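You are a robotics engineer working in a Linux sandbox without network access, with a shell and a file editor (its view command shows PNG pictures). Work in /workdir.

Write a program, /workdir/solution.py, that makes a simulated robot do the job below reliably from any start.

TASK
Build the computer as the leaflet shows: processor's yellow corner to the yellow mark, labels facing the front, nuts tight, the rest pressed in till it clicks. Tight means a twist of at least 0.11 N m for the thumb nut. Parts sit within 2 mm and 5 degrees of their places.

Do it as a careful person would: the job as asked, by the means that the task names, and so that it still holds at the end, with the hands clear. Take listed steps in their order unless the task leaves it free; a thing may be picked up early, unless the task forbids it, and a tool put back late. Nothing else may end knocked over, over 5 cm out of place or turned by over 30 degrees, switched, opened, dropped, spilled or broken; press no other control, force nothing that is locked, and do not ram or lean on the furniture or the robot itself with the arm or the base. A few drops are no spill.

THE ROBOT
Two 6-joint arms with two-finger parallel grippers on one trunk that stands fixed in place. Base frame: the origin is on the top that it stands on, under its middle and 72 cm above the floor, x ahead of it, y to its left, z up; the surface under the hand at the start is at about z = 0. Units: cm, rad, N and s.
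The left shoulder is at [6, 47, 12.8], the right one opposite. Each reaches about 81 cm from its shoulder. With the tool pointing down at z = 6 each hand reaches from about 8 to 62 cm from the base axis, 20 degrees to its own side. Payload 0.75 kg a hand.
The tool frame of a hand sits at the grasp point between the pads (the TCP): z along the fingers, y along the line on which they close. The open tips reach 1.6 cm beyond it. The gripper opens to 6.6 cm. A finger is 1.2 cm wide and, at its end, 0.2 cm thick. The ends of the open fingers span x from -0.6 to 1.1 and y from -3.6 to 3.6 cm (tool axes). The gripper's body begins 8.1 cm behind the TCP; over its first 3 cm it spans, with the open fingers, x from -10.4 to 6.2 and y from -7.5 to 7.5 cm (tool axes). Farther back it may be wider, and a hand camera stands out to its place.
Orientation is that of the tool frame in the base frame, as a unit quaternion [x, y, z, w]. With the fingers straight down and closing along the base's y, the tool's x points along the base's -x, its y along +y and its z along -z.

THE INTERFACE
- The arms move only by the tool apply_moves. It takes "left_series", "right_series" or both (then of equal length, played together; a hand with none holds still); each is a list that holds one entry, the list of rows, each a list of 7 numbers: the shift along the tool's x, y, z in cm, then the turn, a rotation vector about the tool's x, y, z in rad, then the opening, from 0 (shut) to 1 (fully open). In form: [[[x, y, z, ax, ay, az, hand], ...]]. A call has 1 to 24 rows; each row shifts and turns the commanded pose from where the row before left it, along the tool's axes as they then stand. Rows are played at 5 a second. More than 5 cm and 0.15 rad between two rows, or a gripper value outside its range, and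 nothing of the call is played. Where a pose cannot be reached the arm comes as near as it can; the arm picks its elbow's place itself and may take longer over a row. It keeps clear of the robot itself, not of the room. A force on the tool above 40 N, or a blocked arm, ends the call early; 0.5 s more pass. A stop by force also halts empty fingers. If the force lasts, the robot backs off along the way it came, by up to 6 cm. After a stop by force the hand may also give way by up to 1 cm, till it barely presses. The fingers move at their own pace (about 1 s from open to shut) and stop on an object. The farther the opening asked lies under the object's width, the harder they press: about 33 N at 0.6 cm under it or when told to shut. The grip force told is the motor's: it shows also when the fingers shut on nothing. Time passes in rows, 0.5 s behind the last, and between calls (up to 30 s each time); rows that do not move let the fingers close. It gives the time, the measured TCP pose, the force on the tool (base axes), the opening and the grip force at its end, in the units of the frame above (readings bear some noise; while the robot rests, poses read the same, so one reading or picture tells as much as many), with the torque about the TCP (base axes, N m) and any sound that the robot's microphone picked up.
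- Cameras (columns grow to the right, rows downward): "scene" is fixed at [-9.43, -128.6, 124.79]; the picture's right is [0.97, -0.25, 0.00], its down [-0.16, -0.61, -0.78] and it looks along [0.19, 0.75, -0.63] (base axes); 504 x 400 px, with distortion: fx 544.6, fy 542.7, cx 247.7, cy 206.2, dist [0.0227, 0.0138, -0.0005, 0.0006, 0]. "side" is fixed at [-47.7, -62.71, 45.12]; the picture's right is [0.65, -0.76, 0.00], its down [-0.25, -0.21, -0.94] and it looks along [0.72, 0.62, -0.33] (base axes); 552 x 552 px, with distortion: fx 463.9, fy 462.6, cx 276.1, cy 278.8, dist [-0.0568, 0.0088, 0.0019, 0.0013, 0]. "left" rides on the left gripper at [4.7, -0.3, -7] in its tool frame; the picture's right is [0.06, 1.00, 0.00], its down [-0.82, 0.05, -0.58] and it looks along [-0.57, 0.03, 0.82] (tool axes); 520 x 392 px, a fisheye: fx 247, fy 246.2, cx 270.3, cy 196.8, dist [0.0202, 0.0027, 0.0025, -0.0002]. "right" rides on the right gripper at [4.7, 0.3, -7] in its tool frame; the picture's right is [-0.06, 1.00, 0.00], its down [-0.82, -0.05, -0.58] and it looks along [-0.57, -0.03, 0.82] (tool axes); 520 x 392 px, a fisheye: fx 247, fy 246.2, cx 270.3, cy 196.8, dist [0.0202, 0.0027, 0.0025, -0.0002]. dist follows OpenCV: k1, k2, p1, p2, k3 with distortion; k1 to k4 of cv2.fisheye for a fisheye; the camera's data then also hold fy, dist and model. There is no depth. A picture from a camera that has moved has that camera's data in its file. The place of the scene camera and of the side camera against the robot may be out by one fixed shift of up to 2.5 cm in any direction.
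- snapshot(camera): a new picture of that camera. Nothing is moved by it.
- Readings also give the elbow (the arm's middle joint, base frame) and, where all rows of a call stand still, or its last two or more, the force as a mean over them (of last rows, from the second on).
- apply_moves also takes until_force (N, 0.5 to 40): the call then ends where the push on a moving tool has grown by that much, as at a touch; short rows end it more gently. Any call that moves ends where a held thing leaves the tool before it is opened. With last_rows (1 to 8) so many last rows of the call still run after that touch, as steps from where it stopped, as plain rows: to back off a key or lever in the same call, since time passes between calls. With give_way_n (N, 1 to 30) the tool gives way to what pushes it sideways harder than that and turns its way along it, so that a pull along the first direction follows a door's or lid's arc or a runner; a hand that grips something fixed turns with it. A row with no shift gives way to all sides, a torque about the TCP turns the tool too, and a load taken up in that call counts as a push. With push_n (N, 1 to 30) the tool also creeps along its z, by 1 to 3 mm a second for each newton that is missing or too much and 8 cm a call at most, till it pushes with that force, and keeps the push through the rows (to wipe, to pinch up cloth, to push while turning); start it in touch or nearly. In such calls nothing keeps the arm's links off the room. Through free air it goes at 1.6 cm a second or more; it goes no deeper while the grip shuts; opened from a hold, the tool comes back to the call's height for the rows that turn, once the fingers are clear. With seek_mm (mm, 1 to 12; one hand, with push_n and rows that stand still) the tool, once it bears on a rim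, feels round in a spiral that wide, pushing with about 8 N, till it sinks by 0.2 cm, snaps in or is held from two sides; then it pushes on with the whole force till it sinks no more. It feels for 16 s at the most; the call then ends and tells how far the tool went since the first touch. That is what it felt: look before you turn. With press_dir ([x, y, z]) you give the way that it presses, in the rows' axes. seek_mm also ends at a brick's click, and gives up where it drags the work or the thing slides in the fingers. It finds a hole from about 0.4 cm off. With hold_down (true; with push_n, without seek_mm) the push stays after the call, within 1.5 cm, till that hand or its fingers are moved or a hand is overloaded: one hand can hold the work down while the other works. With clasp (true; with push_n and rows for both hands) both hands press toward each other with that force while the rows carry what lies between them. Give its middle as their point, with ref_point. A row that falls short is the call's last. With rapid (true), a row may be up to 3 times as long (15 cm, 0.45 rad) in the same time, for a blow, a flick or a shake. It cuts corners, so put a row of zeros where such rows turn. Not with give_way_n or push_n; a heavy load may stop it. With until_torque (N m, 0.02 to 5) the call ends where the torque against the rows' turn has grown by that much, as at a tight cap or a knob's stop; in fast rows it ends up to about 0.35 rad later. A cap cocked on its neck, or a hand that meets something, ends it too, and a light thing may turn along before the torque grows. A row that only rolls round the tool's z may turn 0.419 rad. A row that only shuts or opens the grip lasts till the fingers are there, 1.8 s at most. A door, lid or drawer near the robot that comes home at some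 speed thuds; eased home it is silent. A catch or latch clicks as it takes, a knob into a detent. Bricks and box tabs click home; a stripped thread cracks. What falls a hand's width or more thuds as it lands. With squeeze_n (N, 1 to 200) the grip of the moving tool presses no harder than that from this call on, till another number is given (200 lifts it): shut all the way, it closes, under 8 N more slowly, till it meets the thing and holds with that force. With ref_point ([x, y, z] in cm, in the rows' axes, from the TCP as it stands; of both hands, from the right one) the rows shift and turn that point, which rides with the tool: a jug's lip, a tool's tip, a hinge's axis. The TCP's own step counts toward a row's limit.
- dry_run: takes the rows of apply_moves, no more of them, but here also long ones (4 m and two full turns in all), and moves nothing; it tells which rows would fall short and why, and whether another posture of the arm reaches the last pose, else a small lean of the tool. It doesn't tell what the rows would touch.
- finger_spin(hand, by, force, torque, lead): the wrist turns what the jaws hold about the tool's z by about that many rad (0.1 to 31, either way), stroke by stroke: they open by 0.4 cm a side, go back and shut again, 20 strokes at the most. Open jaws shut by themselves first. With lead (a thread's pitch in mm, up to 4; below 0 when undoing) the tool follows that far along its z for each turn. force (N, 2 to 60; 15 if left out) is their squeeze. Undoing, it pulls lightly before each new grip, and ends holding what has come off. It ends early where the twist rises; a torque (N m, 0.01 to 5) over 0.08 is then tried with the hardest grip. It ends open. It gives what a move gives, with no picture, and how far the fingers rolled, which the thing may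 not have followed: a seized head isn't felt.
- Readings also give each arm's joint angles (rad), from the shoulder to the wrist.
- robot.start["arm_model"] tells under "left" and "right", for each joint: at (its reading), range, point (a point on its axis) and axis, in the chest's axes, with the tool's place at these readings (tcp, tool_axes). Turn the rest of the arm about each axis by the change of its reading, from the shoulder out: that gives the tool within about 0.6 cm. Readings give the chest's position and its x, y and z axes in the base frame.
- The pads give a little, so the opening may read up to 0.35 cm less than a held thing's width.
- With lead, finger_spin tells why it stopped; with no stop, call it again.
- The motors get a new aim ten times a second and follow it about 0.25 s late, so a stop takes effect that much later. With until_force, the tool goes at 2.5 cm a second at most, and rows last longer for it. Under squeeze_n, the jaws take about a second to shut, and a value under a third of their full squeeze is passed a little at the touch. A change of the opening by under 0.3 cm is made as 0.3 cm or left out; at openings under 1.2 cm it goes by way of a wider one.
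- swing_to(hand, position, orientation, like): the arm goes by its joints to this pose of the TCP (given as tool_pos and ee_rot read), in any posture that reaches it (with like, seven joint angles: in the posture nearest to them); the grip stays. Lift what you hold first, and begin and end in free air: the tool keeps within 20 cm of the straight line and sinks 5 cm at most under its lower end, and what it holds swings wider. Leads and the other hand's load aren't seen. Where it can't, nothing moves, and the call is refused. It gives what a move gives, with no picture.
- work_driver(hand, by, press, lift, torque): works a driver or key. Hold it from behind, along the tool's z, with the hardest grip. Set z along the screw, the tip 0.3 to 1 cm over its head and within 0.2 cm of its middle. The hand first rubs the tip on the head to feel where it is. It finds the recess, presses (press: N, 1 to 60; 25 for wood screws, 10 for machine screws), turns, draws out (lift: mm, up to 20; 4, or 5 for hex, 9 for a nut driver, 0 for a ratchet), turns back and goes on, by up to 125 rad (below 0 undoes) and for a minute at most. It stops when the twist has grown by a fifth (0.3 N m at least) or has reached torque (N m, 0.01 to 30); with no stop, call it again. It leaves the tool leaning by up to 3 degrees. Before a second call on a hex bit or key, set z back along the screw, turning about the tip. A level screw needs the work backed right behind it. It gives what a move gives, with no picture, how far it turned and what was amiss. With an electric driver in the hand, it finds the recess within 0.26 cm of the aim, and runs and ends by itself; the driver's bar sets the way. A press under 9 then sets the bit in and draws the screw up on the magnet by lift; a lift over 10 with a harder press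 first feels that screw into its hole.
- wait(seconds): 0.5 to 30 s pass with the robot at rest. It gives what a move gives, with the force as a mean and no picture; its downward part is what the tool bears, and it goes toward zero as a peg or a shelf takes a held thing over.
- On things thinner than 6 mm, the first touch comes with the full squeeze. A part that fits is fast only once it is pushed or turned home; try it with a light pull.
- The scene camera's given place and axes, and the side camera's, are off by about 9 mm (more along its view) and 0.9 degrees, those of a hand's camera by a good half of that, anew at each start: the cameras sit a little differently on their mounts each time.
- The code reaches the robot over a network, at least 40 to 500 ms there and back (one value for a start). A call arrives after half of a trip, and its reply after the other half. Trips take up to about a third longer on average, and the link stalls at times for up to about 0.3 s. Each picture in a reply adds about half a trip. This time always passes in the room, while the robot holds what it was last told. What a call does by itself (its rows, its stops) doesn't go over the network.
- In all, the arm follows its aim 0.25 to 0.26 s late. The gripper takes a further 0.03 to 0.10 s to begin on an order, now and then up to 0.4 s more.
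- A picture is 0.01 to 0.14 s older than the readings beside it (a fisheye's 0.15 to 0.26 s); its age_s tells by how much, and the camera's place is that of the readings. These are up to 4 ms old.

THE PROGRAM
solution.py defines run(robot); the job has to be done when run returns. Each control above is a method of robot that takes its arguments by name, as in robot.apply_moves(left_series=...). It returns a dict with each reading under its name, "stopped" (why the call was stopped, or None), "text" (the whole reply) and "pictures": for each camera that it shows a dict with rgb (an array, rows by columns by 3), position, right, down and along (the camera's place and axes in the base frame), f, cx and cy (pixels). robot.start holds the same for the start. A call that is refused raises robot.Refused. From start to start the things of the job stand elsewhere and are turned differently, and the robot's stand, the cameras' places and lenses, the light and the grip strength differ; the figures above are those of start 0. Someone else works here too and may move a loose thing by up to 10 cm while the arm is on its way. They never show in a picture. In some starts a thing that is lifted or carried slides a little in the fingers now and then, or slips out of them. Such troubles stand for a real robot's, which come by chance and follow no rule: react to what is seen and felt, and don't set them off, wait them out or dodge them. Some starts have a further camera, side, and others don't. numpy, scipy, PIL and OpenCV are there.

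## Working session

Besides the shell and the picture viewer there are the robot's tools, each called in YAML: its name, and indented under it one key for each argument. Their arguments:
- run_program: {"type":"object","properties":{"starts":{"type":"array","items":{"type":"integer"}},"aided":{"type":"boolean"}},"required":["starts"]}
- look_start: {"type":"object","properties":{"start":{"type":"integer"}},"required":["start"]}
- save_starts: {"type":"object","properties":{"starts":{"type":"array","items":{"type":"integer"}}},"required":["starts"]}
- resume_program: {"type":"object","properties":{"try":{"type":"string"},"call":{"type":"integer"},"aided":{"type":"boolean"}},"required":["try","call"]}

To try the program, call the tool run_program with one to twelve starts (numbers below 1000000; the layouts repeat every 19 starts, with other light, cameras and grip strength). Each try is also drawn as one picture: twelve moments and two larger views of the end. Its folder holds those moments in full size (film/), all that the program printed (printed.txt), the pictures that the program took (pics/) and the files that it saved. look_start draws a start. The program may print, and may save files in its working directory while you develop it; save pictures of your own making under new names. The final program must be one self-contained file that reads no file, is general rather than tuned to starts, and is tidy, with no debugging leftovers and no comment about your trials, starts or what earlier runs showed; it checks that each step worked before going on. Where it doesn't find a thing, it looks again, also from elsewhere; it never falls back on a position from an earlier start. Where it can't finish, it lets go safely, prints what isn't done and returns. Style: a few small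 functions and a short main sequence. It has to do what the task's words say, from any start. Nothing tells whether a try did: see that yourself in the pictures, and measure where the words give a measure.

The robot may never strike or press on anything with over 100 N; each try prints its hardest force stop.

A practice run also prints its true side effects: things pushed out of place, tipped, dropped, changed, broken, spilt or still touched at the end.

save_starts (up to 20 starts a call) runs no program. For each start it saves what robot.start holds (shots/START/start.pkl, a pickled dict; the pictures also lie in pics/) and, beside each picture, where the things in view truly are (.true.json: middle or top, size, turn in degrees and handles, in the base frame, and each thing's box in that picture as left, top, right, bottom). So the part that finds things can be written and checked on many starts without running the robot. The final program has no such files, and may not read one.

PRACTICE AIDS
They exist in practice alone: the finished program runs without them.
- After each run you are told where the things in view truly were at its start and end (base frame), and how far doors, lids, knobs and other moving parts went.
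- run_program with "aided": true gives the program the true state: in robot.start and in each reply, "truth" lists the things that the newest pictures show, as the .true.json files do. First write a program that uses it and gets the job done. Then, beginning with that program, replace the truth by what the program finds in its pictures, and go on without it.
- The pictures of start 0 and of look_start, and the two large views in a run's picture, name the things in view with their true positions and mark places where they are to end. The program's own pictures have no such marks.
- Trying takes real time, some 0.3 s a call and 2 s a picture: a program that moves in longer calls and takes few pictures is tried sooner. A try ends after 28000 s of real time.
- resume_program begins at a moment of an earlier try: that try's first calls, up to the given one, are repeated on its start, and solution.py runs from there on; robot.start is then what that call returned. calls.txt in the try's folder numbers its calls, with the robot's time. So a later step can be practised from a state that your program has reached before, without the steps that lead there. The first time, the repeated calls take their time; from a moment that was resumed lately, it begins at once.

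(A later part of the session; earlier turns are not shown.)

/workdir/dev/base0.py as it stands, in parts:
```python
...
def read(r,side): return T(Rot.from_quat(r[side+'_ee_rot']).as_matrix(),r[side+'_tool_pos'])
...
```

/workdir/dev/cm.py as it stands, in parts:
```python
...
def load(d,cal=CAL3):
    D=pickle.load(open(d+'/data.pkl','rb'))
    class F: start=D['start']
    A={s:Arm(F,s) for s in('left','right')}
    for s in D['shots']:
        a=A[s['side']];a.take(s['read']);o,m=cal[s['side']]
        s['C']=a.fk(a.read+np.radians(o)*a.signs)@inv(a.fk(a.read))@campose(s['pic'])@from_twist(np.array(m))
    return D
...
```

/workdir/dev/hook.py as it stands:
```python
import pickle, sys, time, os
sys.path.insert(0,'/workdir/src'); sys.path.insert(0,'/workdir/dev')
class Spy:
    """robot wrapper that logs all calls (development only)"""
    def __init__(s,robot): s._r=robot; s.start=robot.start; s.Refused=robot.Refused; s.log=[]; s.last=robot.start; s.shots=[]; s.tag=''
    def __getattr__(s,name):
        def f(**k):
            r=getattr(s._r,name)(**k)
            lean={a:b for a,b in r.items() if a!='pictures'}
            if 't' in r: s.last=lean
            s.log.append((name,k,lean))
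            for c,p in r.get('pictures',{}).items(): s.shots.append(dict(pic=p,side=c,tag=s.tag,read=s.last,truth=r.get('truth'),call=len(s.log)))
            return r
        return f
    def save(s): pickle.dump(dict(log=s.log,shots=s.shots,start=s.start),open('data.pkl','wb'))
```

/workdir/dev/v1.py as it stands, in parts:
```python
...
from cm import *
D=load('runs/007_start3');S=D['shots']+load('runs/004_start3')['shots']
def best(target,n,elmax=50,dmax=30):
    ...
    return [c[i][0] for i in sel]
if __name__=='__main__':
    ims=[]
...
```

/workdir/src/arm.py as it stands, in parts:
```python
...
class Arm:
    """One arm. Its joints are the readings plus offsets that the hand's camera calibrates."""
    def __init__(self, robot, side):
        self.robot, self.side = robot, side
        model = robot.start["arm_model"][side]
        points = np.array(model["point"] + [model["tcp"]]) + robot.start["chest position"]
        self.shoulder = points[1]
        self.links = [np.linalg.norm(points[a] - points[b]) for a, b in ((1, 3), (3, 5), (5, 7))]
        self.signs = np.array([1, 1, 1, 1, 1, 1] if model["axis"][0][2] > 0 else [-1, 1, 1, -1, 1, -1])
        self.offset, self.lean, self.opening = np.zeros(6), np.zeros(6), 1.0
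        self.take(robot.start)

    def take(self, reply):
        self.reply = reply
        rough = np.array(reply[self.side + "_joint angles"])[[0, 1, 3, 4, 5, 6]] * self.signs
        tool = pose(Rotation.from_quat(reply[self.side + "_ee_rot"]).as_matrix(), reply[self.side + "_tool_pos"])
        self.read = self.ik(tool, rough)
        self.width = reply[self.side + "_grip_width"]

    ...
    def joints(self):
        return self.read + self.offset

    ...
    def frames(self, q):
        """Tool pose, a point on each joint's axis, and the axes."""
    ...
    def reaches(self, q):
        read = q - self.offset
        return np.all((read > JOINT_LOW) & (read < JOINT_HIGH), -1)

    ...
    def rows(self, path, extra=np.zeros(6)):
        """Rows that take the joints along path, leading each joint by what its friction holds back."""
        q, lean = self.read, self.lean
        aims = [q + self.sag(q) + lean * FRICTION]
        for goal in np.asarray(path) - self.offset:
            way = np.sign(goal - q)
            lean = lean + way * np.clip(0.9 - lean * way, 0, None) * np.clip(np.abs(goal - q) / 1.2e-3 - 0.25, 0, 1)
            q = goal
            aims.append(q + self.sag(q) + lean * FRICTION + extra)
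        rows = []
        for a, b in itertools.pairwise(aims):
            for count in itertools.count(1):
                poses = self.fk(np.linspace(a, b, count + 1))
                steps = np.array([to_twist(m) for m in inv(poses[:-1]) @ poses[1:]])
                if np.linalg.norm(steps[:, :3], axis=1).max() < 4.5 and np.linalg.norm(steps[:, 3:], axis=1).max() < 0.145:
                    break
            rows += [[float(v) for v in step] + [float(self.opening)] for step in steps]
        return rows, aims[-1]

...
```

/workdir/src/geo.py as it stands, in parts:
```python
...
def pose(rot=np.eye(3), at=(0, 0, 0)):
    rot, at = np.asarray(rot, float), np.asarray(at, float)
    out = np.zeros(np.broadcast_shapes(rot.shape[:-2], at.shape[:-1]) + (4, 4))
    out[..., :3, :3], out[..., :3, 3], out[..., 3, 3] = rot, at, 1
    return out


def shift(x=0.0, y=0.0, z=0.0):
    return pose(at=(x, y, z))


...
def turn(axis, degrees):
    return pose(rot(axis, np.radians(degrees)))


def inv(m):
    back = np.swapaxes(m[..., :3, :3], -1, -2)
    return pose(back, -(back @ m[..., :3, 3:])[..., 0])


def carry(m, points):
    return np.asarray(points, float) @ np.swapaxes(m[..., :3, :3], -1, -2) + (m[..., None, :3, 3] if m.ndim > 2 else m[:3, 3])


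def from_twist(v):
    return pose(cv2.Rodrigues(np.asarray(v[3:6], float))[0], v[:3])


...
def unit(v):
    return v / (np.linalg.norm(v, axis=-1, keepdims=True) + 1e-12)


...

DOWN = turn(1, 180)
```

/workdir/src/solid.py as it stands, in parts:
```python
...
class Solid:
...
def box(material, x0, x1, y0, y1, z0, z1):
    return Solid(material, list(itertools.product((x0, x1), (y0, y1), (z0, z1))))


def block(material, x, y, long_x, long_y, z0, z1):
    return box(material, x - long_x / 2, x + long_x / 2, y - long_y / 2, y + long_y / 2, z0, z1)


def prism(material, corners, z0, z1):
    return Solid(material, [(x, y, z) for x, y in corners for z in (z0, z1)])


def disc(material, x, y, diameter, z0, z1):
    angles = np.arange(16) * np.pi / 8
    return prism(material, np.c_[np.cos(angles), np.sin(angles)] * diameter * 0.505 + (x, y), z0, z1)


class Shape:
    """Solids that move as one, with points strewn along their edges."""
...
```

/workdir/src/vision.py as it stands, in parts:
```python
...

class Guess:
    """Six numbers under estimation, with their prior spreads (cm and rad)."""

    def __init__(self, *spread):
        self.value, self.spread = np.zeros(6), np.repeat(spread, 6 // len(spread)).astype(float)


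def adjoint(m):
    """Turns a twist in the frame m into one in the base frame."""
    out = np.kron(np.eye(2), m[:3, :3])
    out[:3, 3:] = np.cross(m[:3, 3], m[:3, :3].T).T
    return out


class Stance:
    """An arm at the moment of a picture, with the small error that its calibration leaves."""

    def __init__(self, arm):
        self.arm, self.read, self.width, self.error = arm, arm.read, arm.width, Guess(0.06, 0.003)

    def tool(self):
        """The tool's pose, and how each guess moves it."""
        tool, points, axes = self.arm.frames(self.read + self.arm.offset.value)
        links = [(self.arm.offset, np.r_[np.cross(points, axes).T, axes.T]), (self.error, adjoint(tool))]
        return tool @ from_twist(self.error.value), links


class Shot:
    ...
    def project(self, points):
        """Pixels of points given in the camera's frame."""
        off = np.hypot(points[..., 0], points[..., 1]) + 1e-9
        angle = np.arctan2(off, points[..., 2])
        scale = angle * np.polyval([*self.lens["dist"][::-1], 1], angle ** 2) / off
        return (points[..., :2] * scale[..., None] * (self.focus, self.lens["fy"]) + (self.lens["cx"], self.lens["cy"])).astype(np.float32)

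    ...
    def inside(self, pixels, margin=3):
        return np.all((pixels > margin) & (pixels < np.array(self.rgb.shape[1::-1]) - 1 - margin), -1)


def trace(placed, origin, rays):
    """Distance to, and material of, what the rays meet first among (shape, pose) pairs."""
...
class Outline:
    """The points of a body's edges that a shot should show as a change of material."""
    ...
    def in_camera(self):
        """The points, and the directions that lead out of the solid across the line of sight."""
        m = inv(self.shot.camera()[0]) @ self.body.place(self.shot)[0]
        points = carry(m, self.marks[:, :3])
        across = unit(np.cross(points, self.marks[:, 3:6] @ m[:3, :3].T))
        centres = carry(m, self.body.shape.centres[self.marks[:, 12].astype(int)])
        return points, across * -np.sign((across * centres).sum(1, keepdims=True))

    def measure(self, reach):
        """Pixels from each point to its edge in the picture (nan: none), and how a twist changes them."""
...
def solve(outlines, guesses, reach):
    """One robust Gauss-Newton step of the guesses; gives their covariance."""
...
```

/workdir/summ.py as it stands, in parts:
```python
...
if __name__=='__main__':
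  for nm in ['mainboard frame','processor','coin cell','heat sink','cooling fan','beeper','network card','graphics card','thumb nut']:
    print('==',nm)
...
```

View /workdir/tmp/m.png

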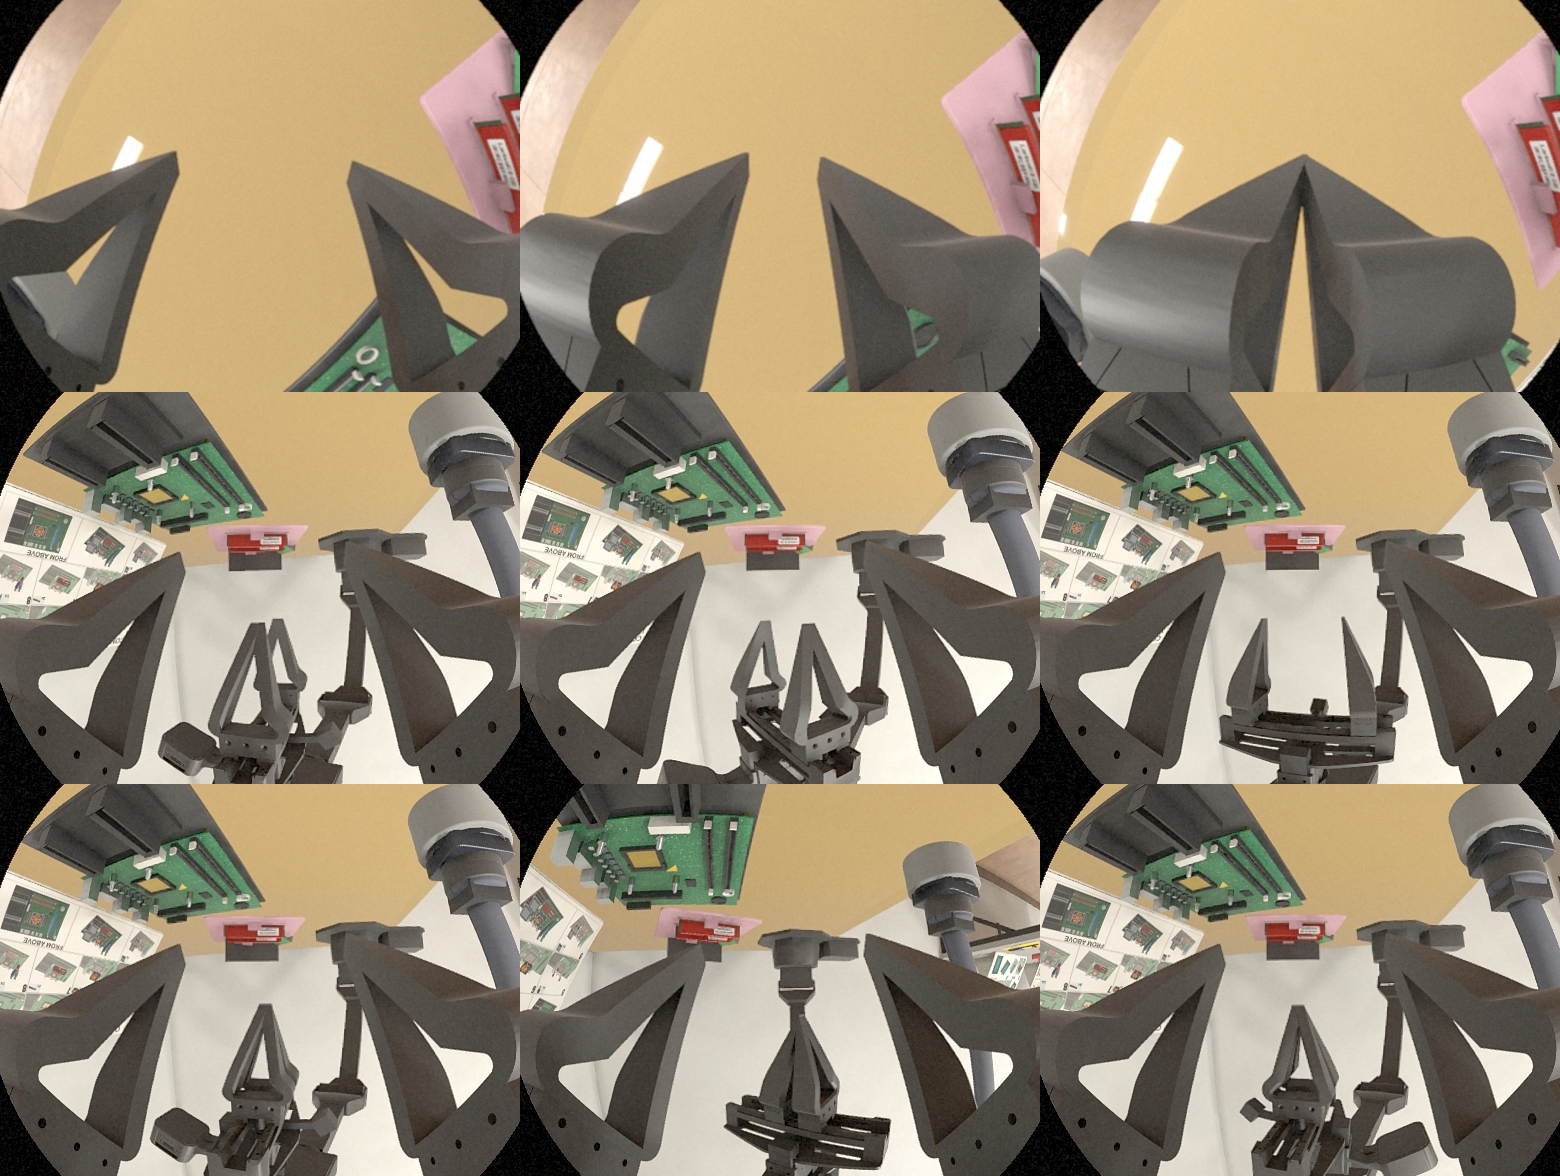

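```bash
cd /workdir; python3 - <<'E'
import re
v=open('src/vision.py').read()
g=v[v.index('class Guess:'):v.index('class Stance:')]
v=v.replace(g,'')
v=v.replace("""        return np.all((pixels > margin) & (pixels < np.array(self.rgb.shape[1::-1]) - 1 - margin), -1)""",
"""        lit = np.linalg.norm(pixels - (self.lens["cx"], self.lens["cy"]), axis=-1) < 1.06 * self.focus - margin
        return lit & np.all((pixels > margin) & (pixels < np.array(self.rgb.shape[1::-1]) - 1 - margin), -1)""")
open('src/vision.py','w').write(v)
s=open('src/geo.py').read().replace("DOWN = turn(1, 180)",g+"DOWN = turn(1, 180)")
open('src/geo.py','w').write(s)
a=open('src/arm.py').read()
a=a.replace("""        self.offset, self.lean, self.opening = np.zeros(6), np.zeros(6), 1.0
        self.take(robot.start)
""","""        self.offset, self.mount_error = Guess(0.035), Guess(0.35, 0.015)
        self.lean, self.opening, self.gain = np.zeros(6), 1.0, np.ones(3, np.float32)
        self.take(robot.start)
        camera = robot.start["pictures"][side]
        axes = Rotation.from_matrix(np.array([camera[k] for k in ("right", "down", "along")]).T).as_matrix()
        self.mount = inv(self.tool) @ pose(axes, camera["position"])
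""").replace("self.read + self.offset","self.read + self.offset.value").replace("q - self.offset","q - self.offset.value").replace("(path) - self.offset","(path) - self.offset.value")
open('src/arm.py','w').write(a)
E
cat > src/model.py <<'E'
from vision import *

BOARD = Shape(
    box("black", -10, 10, -15.5, 15.5, 0, 0.4),
    box("board", -9.7, 9.5, -6.3, 15.0, 2.08, 2.24),
    block("black", 1.75, 0.45, 4.5, 4.5, 2.24, 2.6), block("gold", 1.75, 0.45, 3.3, 3.3, 2.24, 2.61),
    prism("yellow", [(-0.2, 3.8), (-1.65, 3.8), (-1.65, 2.35)], 2.24, 2.25),
    block("black", -3.0, 6.85, 1.4, 2.0, 2.24, 2.4),
    box("white", -4.1, -0.3, -6.05, -5.05, 2.24, 3.3),
    disc("black", -6.55, 12.5, 2.35, 2.24, 2.6), disc("white", -8.1, 9.5, 1.75, 2.24, 2.6), disc("unknown", -8.1, 9.5, 1.3, 2.24, 2.61),
    box("black", -6.05, -5.35, -6.1, 7.9, 2.24, 2.9), box("black", -8.3, -7.55, -6.1, 7.9, 2.24, 2.9),
    box("white", -6.05, -5.35, 7.55, 7.9, 2.9, 3.9), box("white", -8.3, -7.55, 7.55, 7.9, 2.9, 3.9),
    box("white", -6.05, -5.35, -6.1, -5.75, 2.9, 3.9), box("white", -8.3, -7.55, -6.1, -5.75, 2.9, 3.9),
    box("black", -1.4, 7.9, 9.2, 10.0, 2.24, 3.2), box("black", 4.3, 8.6, 13.1, 13.9, 2.24, 3.2),
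    block("black", 4.0, -11.1, 1.5, 7.9, 0.4, 3.2), block("black", -4.0, -11.1, 1.5, 7.9, 0.4, 3.2),
    *[block("black", 5.7, 4.2 - 1.25 * i, 0.7, 0.8, 2.24, 2.6) for i in range(7)],
    *[disc("metal", 6.7, 4.1 - 1.25 * i, 0.65, 2.24, 3.0) for i in range(7)],
    box("metal", 7.6, 9.4, 4.4, 6.3, 2.24, 5.0), box("metal", 7.6, 9.4, 2.2, 3.9, 2.24, 3.8), box("metal", 7.6, 9.4, 0.0, 1.5, 2.24, 4.6),
    box("metal", 7.6, 9.4, -3.9, -0.7, 2.24, 3.6), box("metal", 7.6, 9.4, -5.9, -4.4, 2.24, 5.0),
    *[s for x in (-1.25, 4.85) for y in (-4.15, 5.05) for s in (disc("metal", x, y, 0.8, 2.24, 3.2), disc("metal", x, y, 0.5, 3.2, 4.4))])
E
cat > src/world.py <<'E'
from model import *
from arm import *


# ---------------------------------------------------------------- the robot's own shape

def finger(sign):
    def section(z, x0, x1, y0, y1):
        return [(x, sign * y, z) for x in (x0, x1) for y in (y0, y1)]
    tip, middle = section(1.6, -0.45, 0.65, 0, 0.2), section(-1.0, -1.3, 1.3, 0.08, 1.1)
    return Shape(Solid("black", tip + middle),
                 Solid("unknown", middle + section(-4, -2.7, 2.6, 0.15, 2.5)),
                 Solid("unknown", section(-3.6, -2.6, 2.9, 0.15, 2.6) + section(-5, -3.2, 3.5, 0.15, 3.2) + section(-8, -3.8, 3.2, 0.15, 3.2)))


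FINGERS = {sign: finger(sign) for sign in (1, -1)}
HAND = Shape(box("unknown", -3.5, 3.5, -7.5, 7.5, -13, -7.6), box("unknown", -11, -3.5, -2.6, 2.6, -15, -8.3),
             box("unknown", 3.5, 6.3, -1.3, 1.3, -10.5, -7.05), box("unknown", -3.5, 3.5, -3.5, 3.5, -23, -13))
LINK = Shape(box("unknown", -3, 33, -3.3, 3.3, -3.3, 3.3))


def limbs(arm, q, width, tool):
    """Shapes and poses of an arm's fingers, hand and links."""
    _, points, axes = arm.frames(q)
    out = [(FINGERS[sign], tool @ shift(y=sign * width / 2)) for sign in (1, -1)] + [(HAND, tool)]
    for i in (1, 2):
        along = unit(points[i + 1] - points[i])
        out.append((LINK, pose(np.c_[along, axes[i], np.cross(along, axes[i])], points[i])))
    return out


class Finger:
    def __init__(self, side, sign):
        self.side, self.sign, self.shape = side, sign, FINGERS[sign]

    def place(self, shot):
        stance = shot.stances[self.side]
        tool, links = stance.tool()
        return tool @ shift(y=self.sign * stance.width / 2), links


# ---------------------------------------------------------------- things

class Body:
    """A thing that lies in the base frame, or in the tool frame of the arm that holds it."""

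    def __init__(self, name, shape):
        self.name, self.shape, self.base, self.holder = name, shape, None, None

    def put(self, at, *spread, holder=None, pivot=None):
        self.base, self.holder, self.error = at, holder, Guess(*spread)
        self.pivot = shift(*(at[:3, 3] if pivot is None else pivot))

    @property
    def at(self):
        return self.pivot @ from_twist(self.error.value) @ inv(self.pivot) @ self.base

    def place(self, shot):
        frame, links = shot.stances[self.holder.side].tool() if self.holder else (np.eye(4), [])
        return frame @ self.at, links + [(self.error, adjoint(frame @ self.pivot))]


TABLE = Shape(box("table", -8, 70, -62, 62, -1, 0))


def staged(shot, bodies):
    """All that is known to be in the room at the time of a shot."""
    placed = [(TABLE, np.eye(4))] + [(body.shape, body.place(shot)[0]) for body in bodies if body.base is not None]
    for stance in shot.stances.values():
        placed += limbs(stance.arm, stance.read + stance.arm.offset.value, stance.width, stance.tool()[0])
    return placed


def fit(shots, bodies, measured, guesses, reaches=(8, 5, 3, 2), spacing=lambda body: 3):
    """Adjusts the guesses until the outlines of the measured bodies match the shots."""
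    guesses = list(dict.fromkeys([*guesses, *(stance.error for shot in shots for stance in shot.stances.values())]))
    for reach in reaches:
        outlines = []
        for shot in shots:
            placed = staged(shot, bodies)
            outlines += [Outline(shot, body, placed, spacing(body)) for body in measured]
        outlines = [outline for outline in outlines if len(outline.marks)]
        for _ in range(2):
            covariance = solve(outlines, guesses, reach)
    return outlines, covariance
E
cat > dev/lab.py <<'E'
"""offline tools: load logged shots as Shot objects, overlays, geometry refinement"""
import sys;sys.path.insert(0,'/workdir/dev')
from hook import *
from world import *
import os
CAL3=dict(left=([-0.82,-0.05,-0.13,2.7,0.42,0.],[0.24,-0.07,0.28,*np.radians([0.24,0.34,-0.16])]),right=([-1.17,0.14,-0.39,1.08,2.39,-0.71],[0.2,-0.07,-0.18,*np.radians([-0.28,0.94,-1.14])]))
def arms_of(start,cal=None):
    class F: pass
    F.start=start;A={s:Arm(F,s) for s in('left','right')}
    if cal=='3':
        if os.path.exists('/workdir/dev/cal3.pkl'):
            c=pickle.load(open('/workdir/dev/cal3.pkl','rb'))
            for s,a in A.items(): a.offset.value,a.mount,a.mount_error.value=c[s]
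        else:
            for s,a in A.items(): a.offset.value=np.radians(CAL3[s][0])*a.signs;a.mount_error.value=np.array(CAL3[s][1])
    return A
def load(d,A=None,cal='3'):
    D=pickle.load(open('/workdir/'+d+'/data.pkl','rb'));A=A or arms_of(D['start'],cal);S=[]
    for s in D['shots']:
        for a in A.values(): a.take(s['read'])
        t=Shot(s['pic'],s['side'],{k:Stance(a) for k,a in A.items()});t.tag=s['tag'];t.truth=s.get('truth');S.append(t)
    return A,S,D
def tile(ims,cols,f='/workdir/tmp/m.png'):
    h=max(i.shape[0] for i in ims);w=max(i.shape[1] for i in ims);m=np.zeros((h*-(-len(ims)//cols),w*cols,3),np.uint8)
    for k,i in enumerate(ims): m[k//cols*h:k//cols*h+i.shape[0],k%cols*w:k%cols*w+i.shape[1]]=i
    cv2.imwrite(f,m[...,::-1])
def view(shot,target,half,bodies=(),n=380,gamma=.6,wire=True,outlines=(),others=()):
    """upright pinhole close-up with the model's visible edges"""
    C=shot.camera()[0];target=np.array(target,float);d=target-C[:3,3];r=np.linalg.norm(d);d/=r;u=unit(np.cross(d,Z+[1e-3,0,0]));v=np.cross(d,u)
    i,j=np.meshgrid(*[np.linspace(-half,half,n)]*2);P=target+i[...,None]*u+j[...,None]*v
    im=cv2.remap(shot.rgb,shot.project(carry(inv(C),P)),None,cv2.INTER_CUBIC);im=np.ascontiguousarray((255*(np.clip(im,0,255)/255.)**gamma).astype(np.uint8))
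    def dots(W,col,rad=0):
        q=W-C[:3,3];ok=q@d>.1;q=q[ok];xy=(np.c_[q@u,q@v]*r/(q@d)[:,None]+half)/(2*half)*(n-1)
        for x,y in np.round(xy).astype(int):
            if 0<=x<n and 0<=y<n: cv2.circle(im,(int(x),int(y)),rad,col,-1)
    if wire:
        placed=[(b.shape,b.place(shot)[0]) for b in [*bodies,*others] if getattr(b,'base',0) is not None]
        for b in bodies:
            if getattr(b,'base',0) is None: continue
            W=[]
            for s in b.shape.solids:
                for (p,q),nn in s.edges:
                    if nn[0]@nn[1]<.9: W.append(np.linspace(p,q,int(np.linalg.norm(p-q)/(half*2/n*5))+2))
            W=carry(b.place(shot)[0],np.concatenate(W));q=W-C[:3,3];far=np.linalg.norm(q,axis=1)
            dots(W[trace(placed,C[:3,3],q/far[:,None])[0]>far-.03],(255,0,255))
    for o in outlines:
        if o.shot is shot:
            f=o.measure(3)[0];p,a=o.in_camera();ok=np.isfinite(f)
            dots(carry(C,p[~ok]),(255,0,0),1);dots(carry(C,(p+a*f[:,None]*np.linalg.norm(p,axis=1)[:,None]/shot.focus)[ok]),(0,255,255),1)
    cv2.putText(im,f"az{np.degrees(np.arctan2(-d[1],-d[0])):.0f} el{np.degrees(np.arcsin(-d[2])):.0f} r{r:.0f}",(2,12),0,.45,(255,255,0),1);return im
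def best(S,target,n,elmax=90,dmax=30,bodies=()):
    c=[]
    for s in S:
        C=s.camera()[0];d=np.array(target)-C[:3,3];r=np.linalg.norm(d)
        if r<dmax and s.inside(s.project(carry(inv(C),target)),35) and np.degrees(np.arcsin(-d[2]/r))<elmax and trace(staged(s,bodies)[1:],C[:3,3],d[None]/r)[0][0]>r-1: c.append((s,d/r,r))
    V=np.array([x[1] for x in c]);w=1/np.array([x[2] for x in c])**2;sel=[int(np.argmax(w))]
    while len(sel)<min(n,len(c)): sel.append(int(np.argmax(np.min(np.linalg.norm(V[:,None]-V[sel],axis=-1),1)*w)))
    return [c[i][0] for i in sel]
def refine(body,outlines,reach,sig=.15):
    """one step on the bounding boxes of the body's solids; returns (lo,hi,sd) per solid"""
    sol=body.shape.solids;n=len(sol);H=np.tile(np.eye(6)/sig**2,(n,1,1));B=np.zeros((n,6));cnt=np.zeros(n)
    lo=np.array([s.points.min(0) for s in sol]);hi=np.array([s.points.max(0) for s in sol])
    for o in outlines:
        if o.body is not body: continue
        f,sl=o.measure(reach);ok=np.isfinite(f);k=o.marks[ok,12].astype(int);g=sl[ok,:3]@body.place(o.shot)[0][:3,:3];f=f[ok]
        t=(o.marks[ok,:3]-lo[k])/(hi-lo)[k];J=np.c_[g*(1-t),g*t];w=1/(1+(f/(.4*reach))**2)**2*.3
        np.add.at(H,k,w[:,None,None]*J[:,:,None]*J[:,None]);np.add.at(B,k,(w*f)[:,None]*J);np.add.at(cnt,k,1)
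    d=np.linalg.solve(H,B[...,None])[...,0];sd=np.sqrt(np.diagonal(np.linalg.inv(H),axis1=1,axis2=2))
    l2,h2=lo+d[:,:3],hi+d[:,3:];thin=h2-l2<.01;m=(l2+h2)/2;l2=np.where(thin,m-.005,l2);h2=np.where(thin,m+.005,h2)
    body.shape=Shape(*[Solid(s.material,l2[i]+(s.points-lo[i])/(hi-lo)[i]*(h2-l2)[i]) for i,s in enumerate(sol)])
    return l2,h2,sd,cnt
def report(body,res):
    l,h,sd,cnt=res
    for i,s in enumerate(body.shape.solids):
        q=lambda v,e:f"{v:.2f}"+('?' if e>.06 else '')
        if cnt[i]>10: print(i,s.material,' '.join(f"{'xyz'[a]} {q(l[i,a],sd[i,a])}..{q(h[i,a],sd[i,a+3])}" for a in range(3)),f"c {(l+h)[i,0]/2:.2f},{(l+h)[i,1]/2:.2f} n{cnt[i]:.0f}")
def rms(outlines):
    f=np.concatenate([o.measure(3)[0] for o in outlines]);return f"n {len(f)} found {np.isfinite(f).mean():.2f} mad {np.nanmedian(np.abs(f)):.2f}"
E
cat > dev/g1.py <<'E'
from lab import *
A,S,_=load('runs/004_start3');S+=[s for s in load('runs/007_start3',A)[1] if s.tag in('coinsock','cpusock','pci','dimm','bay','dimm2')]
B=Body('board',BOARD);B.put(shift(33.8,4,0),.1,.1,.05,.002,.002,.01)
t=time.time();o,_=fit(S[::9],[B],[B],[B.error],(6,4));print(time.time()-t,rms(o),B.error.value.round(3))
ims=[]
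for t,h in(((33.8,-7,3),8),((39,4.5,3.2),7),((27.5,13,2.6),5)):
    ims+=[view(s,t,h,[B],400) for s in best(S,t,4,50)]
tile(ims,4)
E
python3 dev/g1.py
```

```text
0.6132252216339111 n 12503 found 0.80 mad 0.71 [-0.012 -0.034 -0.085 -0.005 -0.003 -0.004]
```

View /workdir/tmp/m.png

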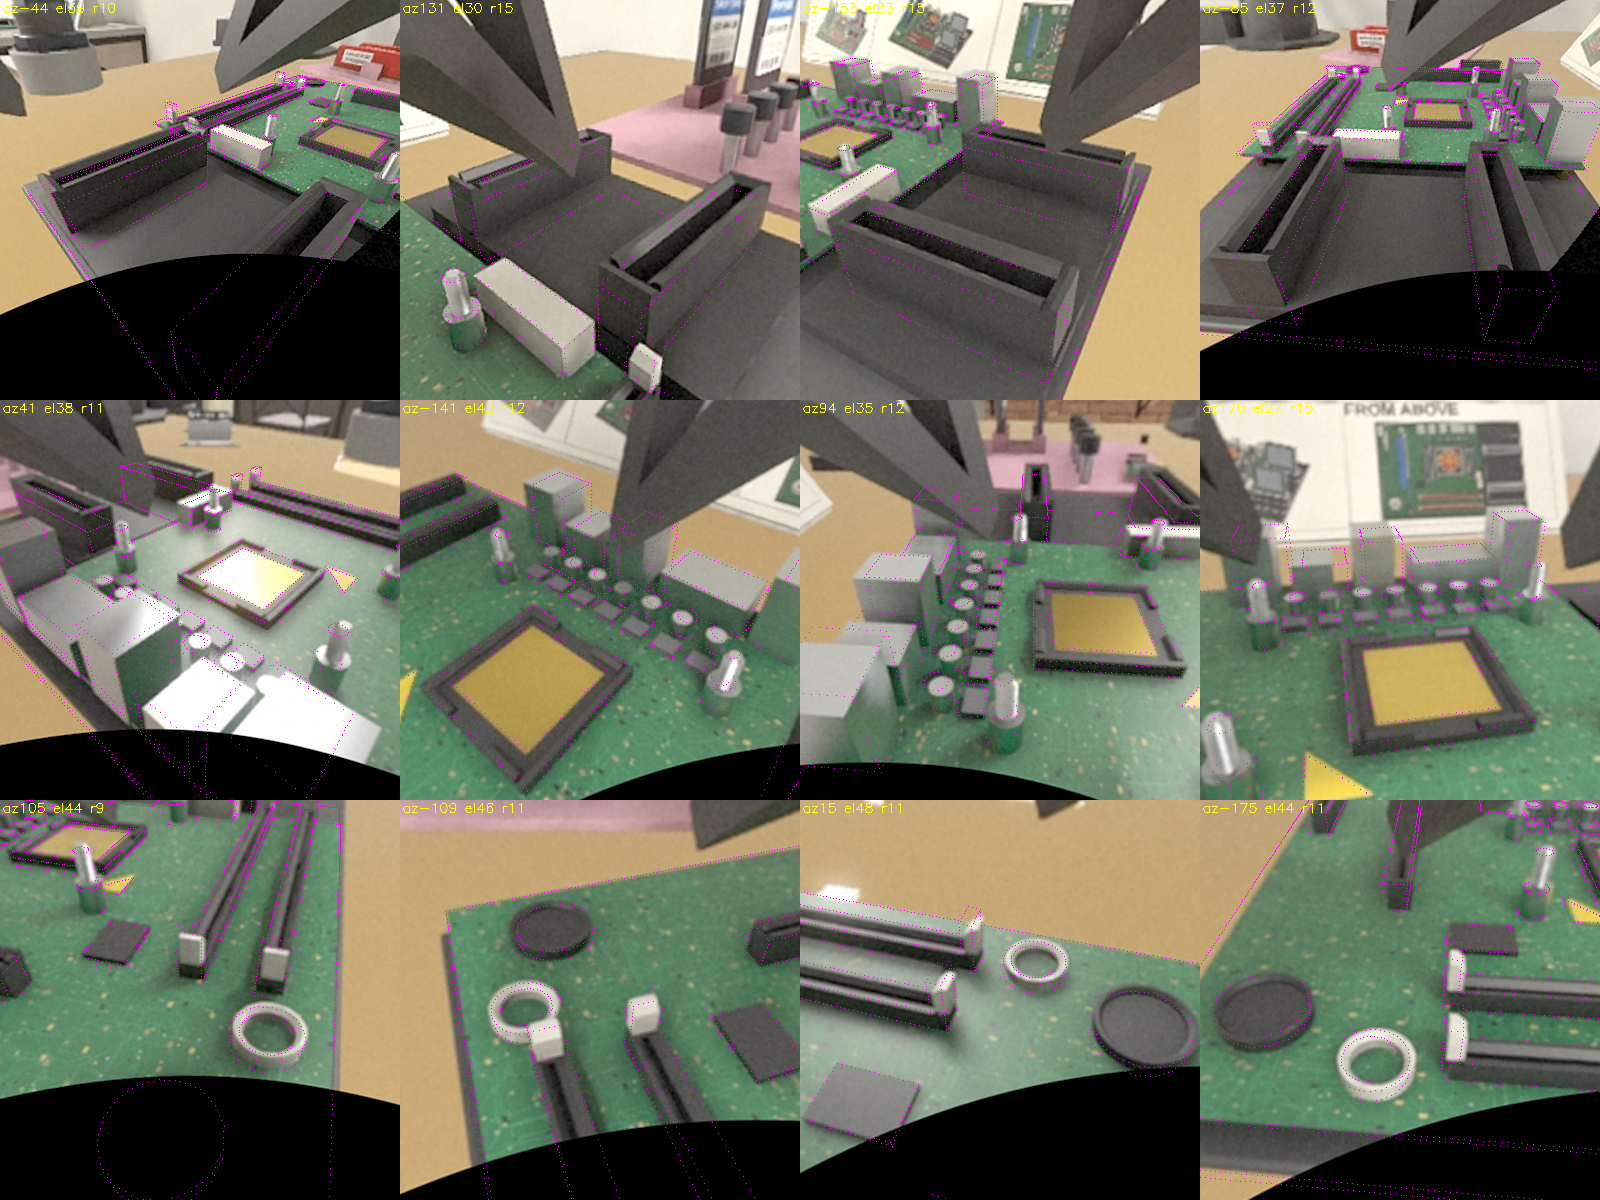

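```bash
cd /workdir; cat > dev/g1.py <<'E'
from lab import *
A,S,_=load('runs/004_start3');S=S[::2]+[s for s in load('runs/007_start3',A)[1] if s.tag in('coinsock','cpusock','pci','dimm','bay','dimm2')]
B=Body('board',BOARD);B.put(shift(33.8,4,0),.1,.1,.05,.002,.002,.01)
G=[g for a in A.values() for g in(a.offset,a.mount_error)]
def fit2(reach):
    outs=[]
    for s in S:
        o=Outline(s,B,staged(s,[B]),4)
        if len(o.marks)>50: outs.append(o)
    gs=G+[o.shot.stances[o.shot.side].error for o in outs]
    solve(outs,gs,reach);return outs
for reach in (6,6,5,5,4,4,4,3,3,3,3,3,2,2,2,2,2,2):
    t=time.time();o=fit2(reach);res=refine(B,o,reach+1)
print(time.time()-t,rms(o));report(B,res)
for a in A.values(): print(np.degrees(a.offset.value*a.signs).round(2),a.mount_error.value.round(3))
E=np.array([x.shot.stances[x.shot.side].error.value for x in o]);print(E.std(0).round(4),E.mean(0).round(4))
pickle.dump({s:(a.offset.value,a.mount,a.mount_error.value) for s,a in A.items()},open('dev/cal3.pkl','wb'))
pickle.dump(B.shape,open('tmp/board.pkl','wb'))
E
time python3 dev/g1.py
```

```text
1.554964542388916 n 58270 found 0.89 mad 0.18
0 black x -10.10..9.89 y -15.76..15.29 z 0.74..1.01 c -0.10,-0.24 n5998
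1 board x -9.63..9.43 y -6.26..14.84 z 2.09..2.22 c -0.10,4.29 n8378
2 black x -0.54..3.94 y -1.79..2.75 z 2.23..2.71 c 1.70,0.48 n3418
4 yellow x -1.62..-0.14 y 2.32..3.81 z 2.24..2.25 c -0.88,3.07 n946
5 black x -3.70..-2.28 y 5.89..7.92 z 2.23..2.41 c -2.99,6.91 n1461
6 white x -4.11..-0.49 y -6.17..-5.11 z 2.20..3.44 c -2.30,-5.64 n2015
7 black x -7.93..-5.47 y 11.29..13.77 z 2.23..2.60 c -6.70,12.53 n1155
8 white x -8.98..-7.26 y 8.65..10.37 z 2.25..2.67 c -8.12,9.51 n976
10 black x -6.05..-5.35 y -6.13..7.89 z 2.19..2.75 c -5.70,0.88 n4288
11 black x -8.26..-7.55 y -6.14..7.89 z 2.20..2.78 c -7.90,0.88 n4291
12 white x -5.99..-5.43 y 7.63..7.98 z 2.82..3.66 c -5.71,7.81 n619
13 white x -8.20..-7.62 y 7.63..7.98 z 2.82..3.65 c -7.91,7.81 n490
14 white x -6.00..-5.42 y -6.23..-5.92 z 2.83..3.65 c -5.71,-6.07 n498
15 white x -8.21..-7.64 y -6.23..-5.93 z 2.82..3.62 c -7.92,-6.08 n483
16 black x -1.46..7.72 y 9.22..10.02 z 2.23..3.28 c 3.13,9.62 n3233
17 black x 4.30..8.36 y 13.13..13.92 z 2.23..3.29 c 6.33,13.53 n1301
18 black x 3.07..4.74 y -15.26..-7.27 z 0.40?..4.01 c 3.90,-11.27 n702
19 black x -4.94..-3.28 y -15.27..-7.25 z 0.40?..3.98 c -4.11,-11.26 n588
20 black x 5.34..5.94 y 3.87..4.67 z 2.50..2.54 c 5.64,4.27 n375
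21 black x 5.32..5.94 y 2.62..3.44 z 2.52..2.54 c 5.63,3.03 n380
22 black x 5.33..5.92 y 1.38..2.15 z 2.22..2.57 c 5.63,1.77 n400
23 black x 5.33..5.93 y 0.12..0.92 z 2.51..2.55 c 5.63,0.52 n468
24 black x 5.33..5.93 y -1.13..-0.34 z 2.50..2.55 c 5.63,-0.73 n503
25 black x 5.33..5.94 y -2.40..-1.59 z 2.50..2.54 c 5.63,-1.99 n469
26 black x 5.31..5.91 y -3.62..-2.89 z 2.23..2.55 c 5.61,-3.25 n363
27 metal x 6.20..6.87 y 3.94..4.62 z 3.01..3.02 c 6.54,4.28 n158
28 metal x 6.21..6.86 y 2.69..3.37 z 3.01..3.04 c 6.53,3.03 n183
29 metal x 6.20..6.87 y 1.44..2.12 z 3.01..3.03 c 6.53,1.78 n308
30 metal x 6.20..6.86 y 0.18..0.85 z 3.01..3.03 c 6.53,0.52 n167
31 metal x 6.20..6.86 y -1.07..-0.40 z 3.00..3.03 c 6.53,-0.74 n324
32 metal x 6.20..6.86 y -2.33..-1.66 z 3.01..3.03 c 6.53,-1.99 n248
33 metal x 6.20..6.85 y -3.57..-2.91 z 3.00..3.03 c 6.53,-3.24 n197
34 metal x 7.54..9.54 y 4.99..6.79 z 2.22..5.05 c 8.54,5.89 n892
35 metal x 7.53..9.55 y 2.77..4.37 z 2.44..3.84 c 8.54,3.57 n483
36 metal x 7.53..9.55 y 0.37..1.96 z 2.38..4.85 c 8.54,1.16 n749
37 metal x 7.73..9.55 y -3.65..-0.43 z 2.42..3.62 c 8.64,-2.04 n604
38 metal x 7.53..9.53 y -5.65..-4.06 z 2.21..5.24 c 8.53,-4.86 n905
39 metal x -1.74..-0.85 y -4.71..-3.78 z 3.32..3.33 c -1.29,-4.25 n338
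40 metal x -1.51..-1.04 y -4.52..-4.00 z 3.20?..4.42 c -1.28,-4.26 n354
41 metal x -1.73..-0.86 y 4.75..5.63 z 2.21..3.38 c -1.30,5.19 n449
42 metal x -1.53..-1.03 y 4.94..5.46 z 3.21?..4.42 c -1.28,5.20 n420
43 metal x 4.40..5.11 y -4.68..-3.80 z 2.09?..3.47? c 4.76,-4.24 n248
44 metal x 4.45..4.99 y -4.49..-4.04 z 3.21?..4.43 c 4.72,-4.26 n243
45 metal x 4.33..5.16 y 4.74..5.63 z 2.07?..3.37 c 4.75,5.19 n343
46 metal x 4.48..4.99 y 4.95..5.45 z 3.18?..4.41 c 4.73,5.20 n290
[-0.89 -0.21  0.02  2.75  0.41  0.41] [ 0.273 -0.069  0.303  0.003  0.004 -0.002]
[-1.22 -0.01 -0.13  1.09  2.26 -2.16] [ 0.254  0.002 -0.153 -0.006  0.009 -0.005]
[0.0361 0.0338 0.0299 0.0015 0.0011 0.0015] [ 0.      0.0001  0.     -0.     -0.     -0.    ]
real	0m31.348s
user	0m50.138s
sys	0m0.619s
```

```bash
cd /workdir; cat > src/model.py <<'E'
from vision import *

# The board's frame lies on the table under its middle, x away from the robot. A part's frame lies
# under its foot and is turned as the board's when the part is built in.
PCB = 2.2
STUDS = [(x, y) for y in (-4.0, 5.4) for x in (4.8, -1.2)]
BOARD = Shape(
    box("black", -10, 10, -15.5, 15.5, 0.5, 1.0), box("board", -9.5, 9.5, -6.0, 15.0, PCB - 0.16, PCB),
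    block("black", 1.8, 0.7, 4.48, 4.52, PCB, 2.55), block("gold", 1.8, 0.7, 3.35, 3.35, PCB, 2.56),
    prism("yellow", [(-0.05, 4.04), (-1.52, 4.04), (-1.52, 2.56)], PCB, PCB + 0.02),
    block("black", -2.88, 7.13, 1.4, 2.0, PCB, 2.39), block("white", -2.2, -5.39, 3.6, 1.04, PCB, 3.4),
    disc("black", -6.59, 12.74, 2.45, PCB, 2.58), disc("white", -8.0, 9.73, 1.72, PCB, 2.65), disc("unknown", -8.0, 9.73, 1.25, PCB, 2.66),
    block("black", 3.22, 9.84, 9.16, 0.8, PCB, 3.26), block("black", 6.42, 13.74, 4.05, 0.8, PCB, 3.26),
    *[block("black", x, 1.11, 0.7, 14.0, PCB, 2.75) for x in (-5.6, -7.8)],
    *[block("white", x, y, 0.57, 0.33, 2.8, 3.63) for x in (-5.6, -7.8) for y in (-5.82, 8.04)],
    *[block("black", x, -11.0, 1.66, 8.0, 1.0, 3.98) for x in (-4, 4)],
    *[block("black", 5.72, 4.5 - 1.25 * i, 0.6, 0.8, PCB, 2.52) for i in range(7)],
    *[disc("metal", 6.62, 4.5 - 1.25 * i, 0.66, PCB, 3.0) for i in range(7)],
    *[block("metal", 8.62, y, 2.0, wide, PCB, top) for y, wide, top in
      ((6.11, 1.8, 5.02), (3.8, 1.6, 3.82), (1.4, 1.6, 4.82), (-1.8, 3.2, 3.6), (-4.6, 1.6, 5.21))],
    *[disc("metal", x, y, wide, PCB, top) for x, y in STUDS for wide, top in ((0.88, 3.33), (0.5, 4.4))])

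PROCESSOR = Shape(block("board", 0, 0, 3.75, 3.75, 0, 0.12), block("grey", 0, 0, 2.9, 2.9, 0.12, 0.4),
                  prism("yellow", [(-1.85, 1.85), (-1.2, 1.85), (-1.85, 1.2)], 0.12, 0.13))
COIN = Shape(disc("grey", 0, 0, 2.0, 0, 0.32))
BEEPER = Shape(disc("black", 0, 0, 1.2, 0, 1.2), disc("grey", 0, 0, 0.3, 0.1, 1.21))
NUT = Shape(disc("metal", 0, 0, 0.9, 0, 2.6), disc("black", 0, 0, 1.8, 2.6, 4.0))
SINK = Shape(block("metal", 0, 0, 5.6, 7.6, 0, 2.9), *[block("black", 0, y, 7.6, 1.6, 0.2, 0.4) for y in (-4.6, 4.6)],
             *[block("black", x, 0, 0.2, 5.6, 2.9, 3.4) for x in (-2.7, 2.7)], *[block("black", 0, y, 5.6, 0.2, 2.9, 3.4) for y in (-2.7, 2.7)])
FAN = Shape(block("black", 0, 0, 5, 5, 0, 1.5), disc("orange", 0, 0, 4.4, 0.1, 1.51))
MEMORY = Shape(block("board", 0, 0, 0.14, 13.3, 0, 3.1), block("red", 0, 0, 0.6, 12.8, 0.5, 3.4), box("white", -0.31, 0, 1.5, 6, 1.4, 2.9),
               block("gold", 0, 0, 0.15, 13.0, 0, 0.3))
GRAPHICS = Shape(box("black", -7.3, 7.2, -0.08, 0.08, 0.7, 6.5), box("gold", -3.5, 5.2, -0.08, 0.08, 0, 0.7),
                 box("blue", -6.5, 5.5, 0.08, 1.5, 1.3, 6.3), box("metal", 7.2, 7.3, -0.1, 1.6, 1.0, 7.0))
NETWORK = Shape(box("green", -3.55, 3.45, -0.08, 0.08, 0.7, 5.7), box("gold", -1.2, 2.4, -0.08, 0.08, 0, 0.7),
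                box("metal", 3.45, 3.55, -0.1, 1.6, 1.0, 6.2))
DRIVE = Shape(block("black", 0, 0, 0.7, 7, 0, 10), box("white", -0.36, 0, -2.8, 2.8, 3.5, 7.5), box("blue", -0.36, 0, -2.8, 2.8, 7.5, 9))
TRAY = Shape(block("pink", 0, 0, 21, 21.5, 0, 0.6))
RACK = Shape(block("pink", 0, 0, 15, 20, 0, 0.6))
E
cat > dev/g2.py <<'E'
from lab import *
A,S,D=load('runs/007_start3');S+=load('runs/004_start3',A)[1]
T={}
for s in S:
    for t in s.truth or []: T[(t['name'],tuple(np.round(t['centre'])))]=t
def mk(name,shape,x,y,z,yaw,extra=np.eye(4)):
    b=Body(name,shape);b.put(shift(x,y,z)@turn(2,yaw)@extra,.3,.3,.1,.01,.01,.03);return b
W=dict(board=mk('board',BOARD,33.8,4,0,0),cpu=mk('cpu',PROCESSOR,27.3,-19.5,1.3,80),coin=mk('coin',COIN,27.2,-24.3,1.3,0),beeper=mk('beeper',BEEPER,22.6,-38.6,0,0),
 **{f'nut{i}':mk('nut',NUT,33.3,-17.5-3.5*i,.6,0) for i in range(4)},sink=mk('sink',SINK,8,-21.2,0,41+90),fan=mk('fan',FAN,58.5,-23.3,0,94),
 mem0=mk('mem',MEMORY,30.5,35.3,.6,-19+90),mem1=mk('mem',MEMORY,29.1,31,.6,-19+90),gpu=mk('gpu',GRAPHICS,33.5,44.2,.6,-19),
 drive0=mk('drive',DRIVE,37.3,-32,.6,0),drive1=mk('drive',DRIVE,41.9,-32,.6,0))
if __name__=='__main__':
  for k,t in T.items():
    if t['name'] in('parts holder','card holder','network card','graphics card','leaflet') or 'holder' in t['name']: print({a:b for a,b in t.items() if a!='box'})
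  ims=[]
  for n,h in(('cpu',3.2),('fan',4),('mem1',8),('drive0',7.5)):
    b=W[n];c=carry(b.at,b.shape.corners.mean(0));ims+=[view(s,c,h,[b],380) for s in best(S,c,4,85,bodies=[x for x in W.values() if x is not b])]
  tile(ims,4)
E
python3 dev/g2.py; grep -h -o '"name": "[a-z ]*holder"[^}]*' shots/[0-5]/pics/*.true.json | cut -c1-150 | sort -u | head
```

```text
{'name': 'graphics card', 'centre': [33.7, 44.9, 4.1], 'size': [1.7, 14.6, 7.0], 'yaw': -109.0, 'tilt': 2, 'foot_top_z': [0.5, 7.6]}
{'name': 'network card', 'centre': [26.8, 42.2, 1.0], 'size': [1.7, 7.1, 6.2], 'yaw': -51.0, 'tilt': 90, 'foot_top_z': [-0.8, 2.7]}
{'name': 'card holder', 'centre': [31.4, 38.0, 1.3], 'size': [21.0, 21.5, 2.5], 'yaw': -109.0, 'tilt': 0, 'foot_top_z': [0.0, 2.5]}
{'name': 'parts holder', 'centre': [34.8, -26.0, 1.3], 'size': [21.0, 21.5, 2.6], 'yaw': -90.0, 'tilt': 0, 'foot_top_z': [0.0, 2.6]}
```

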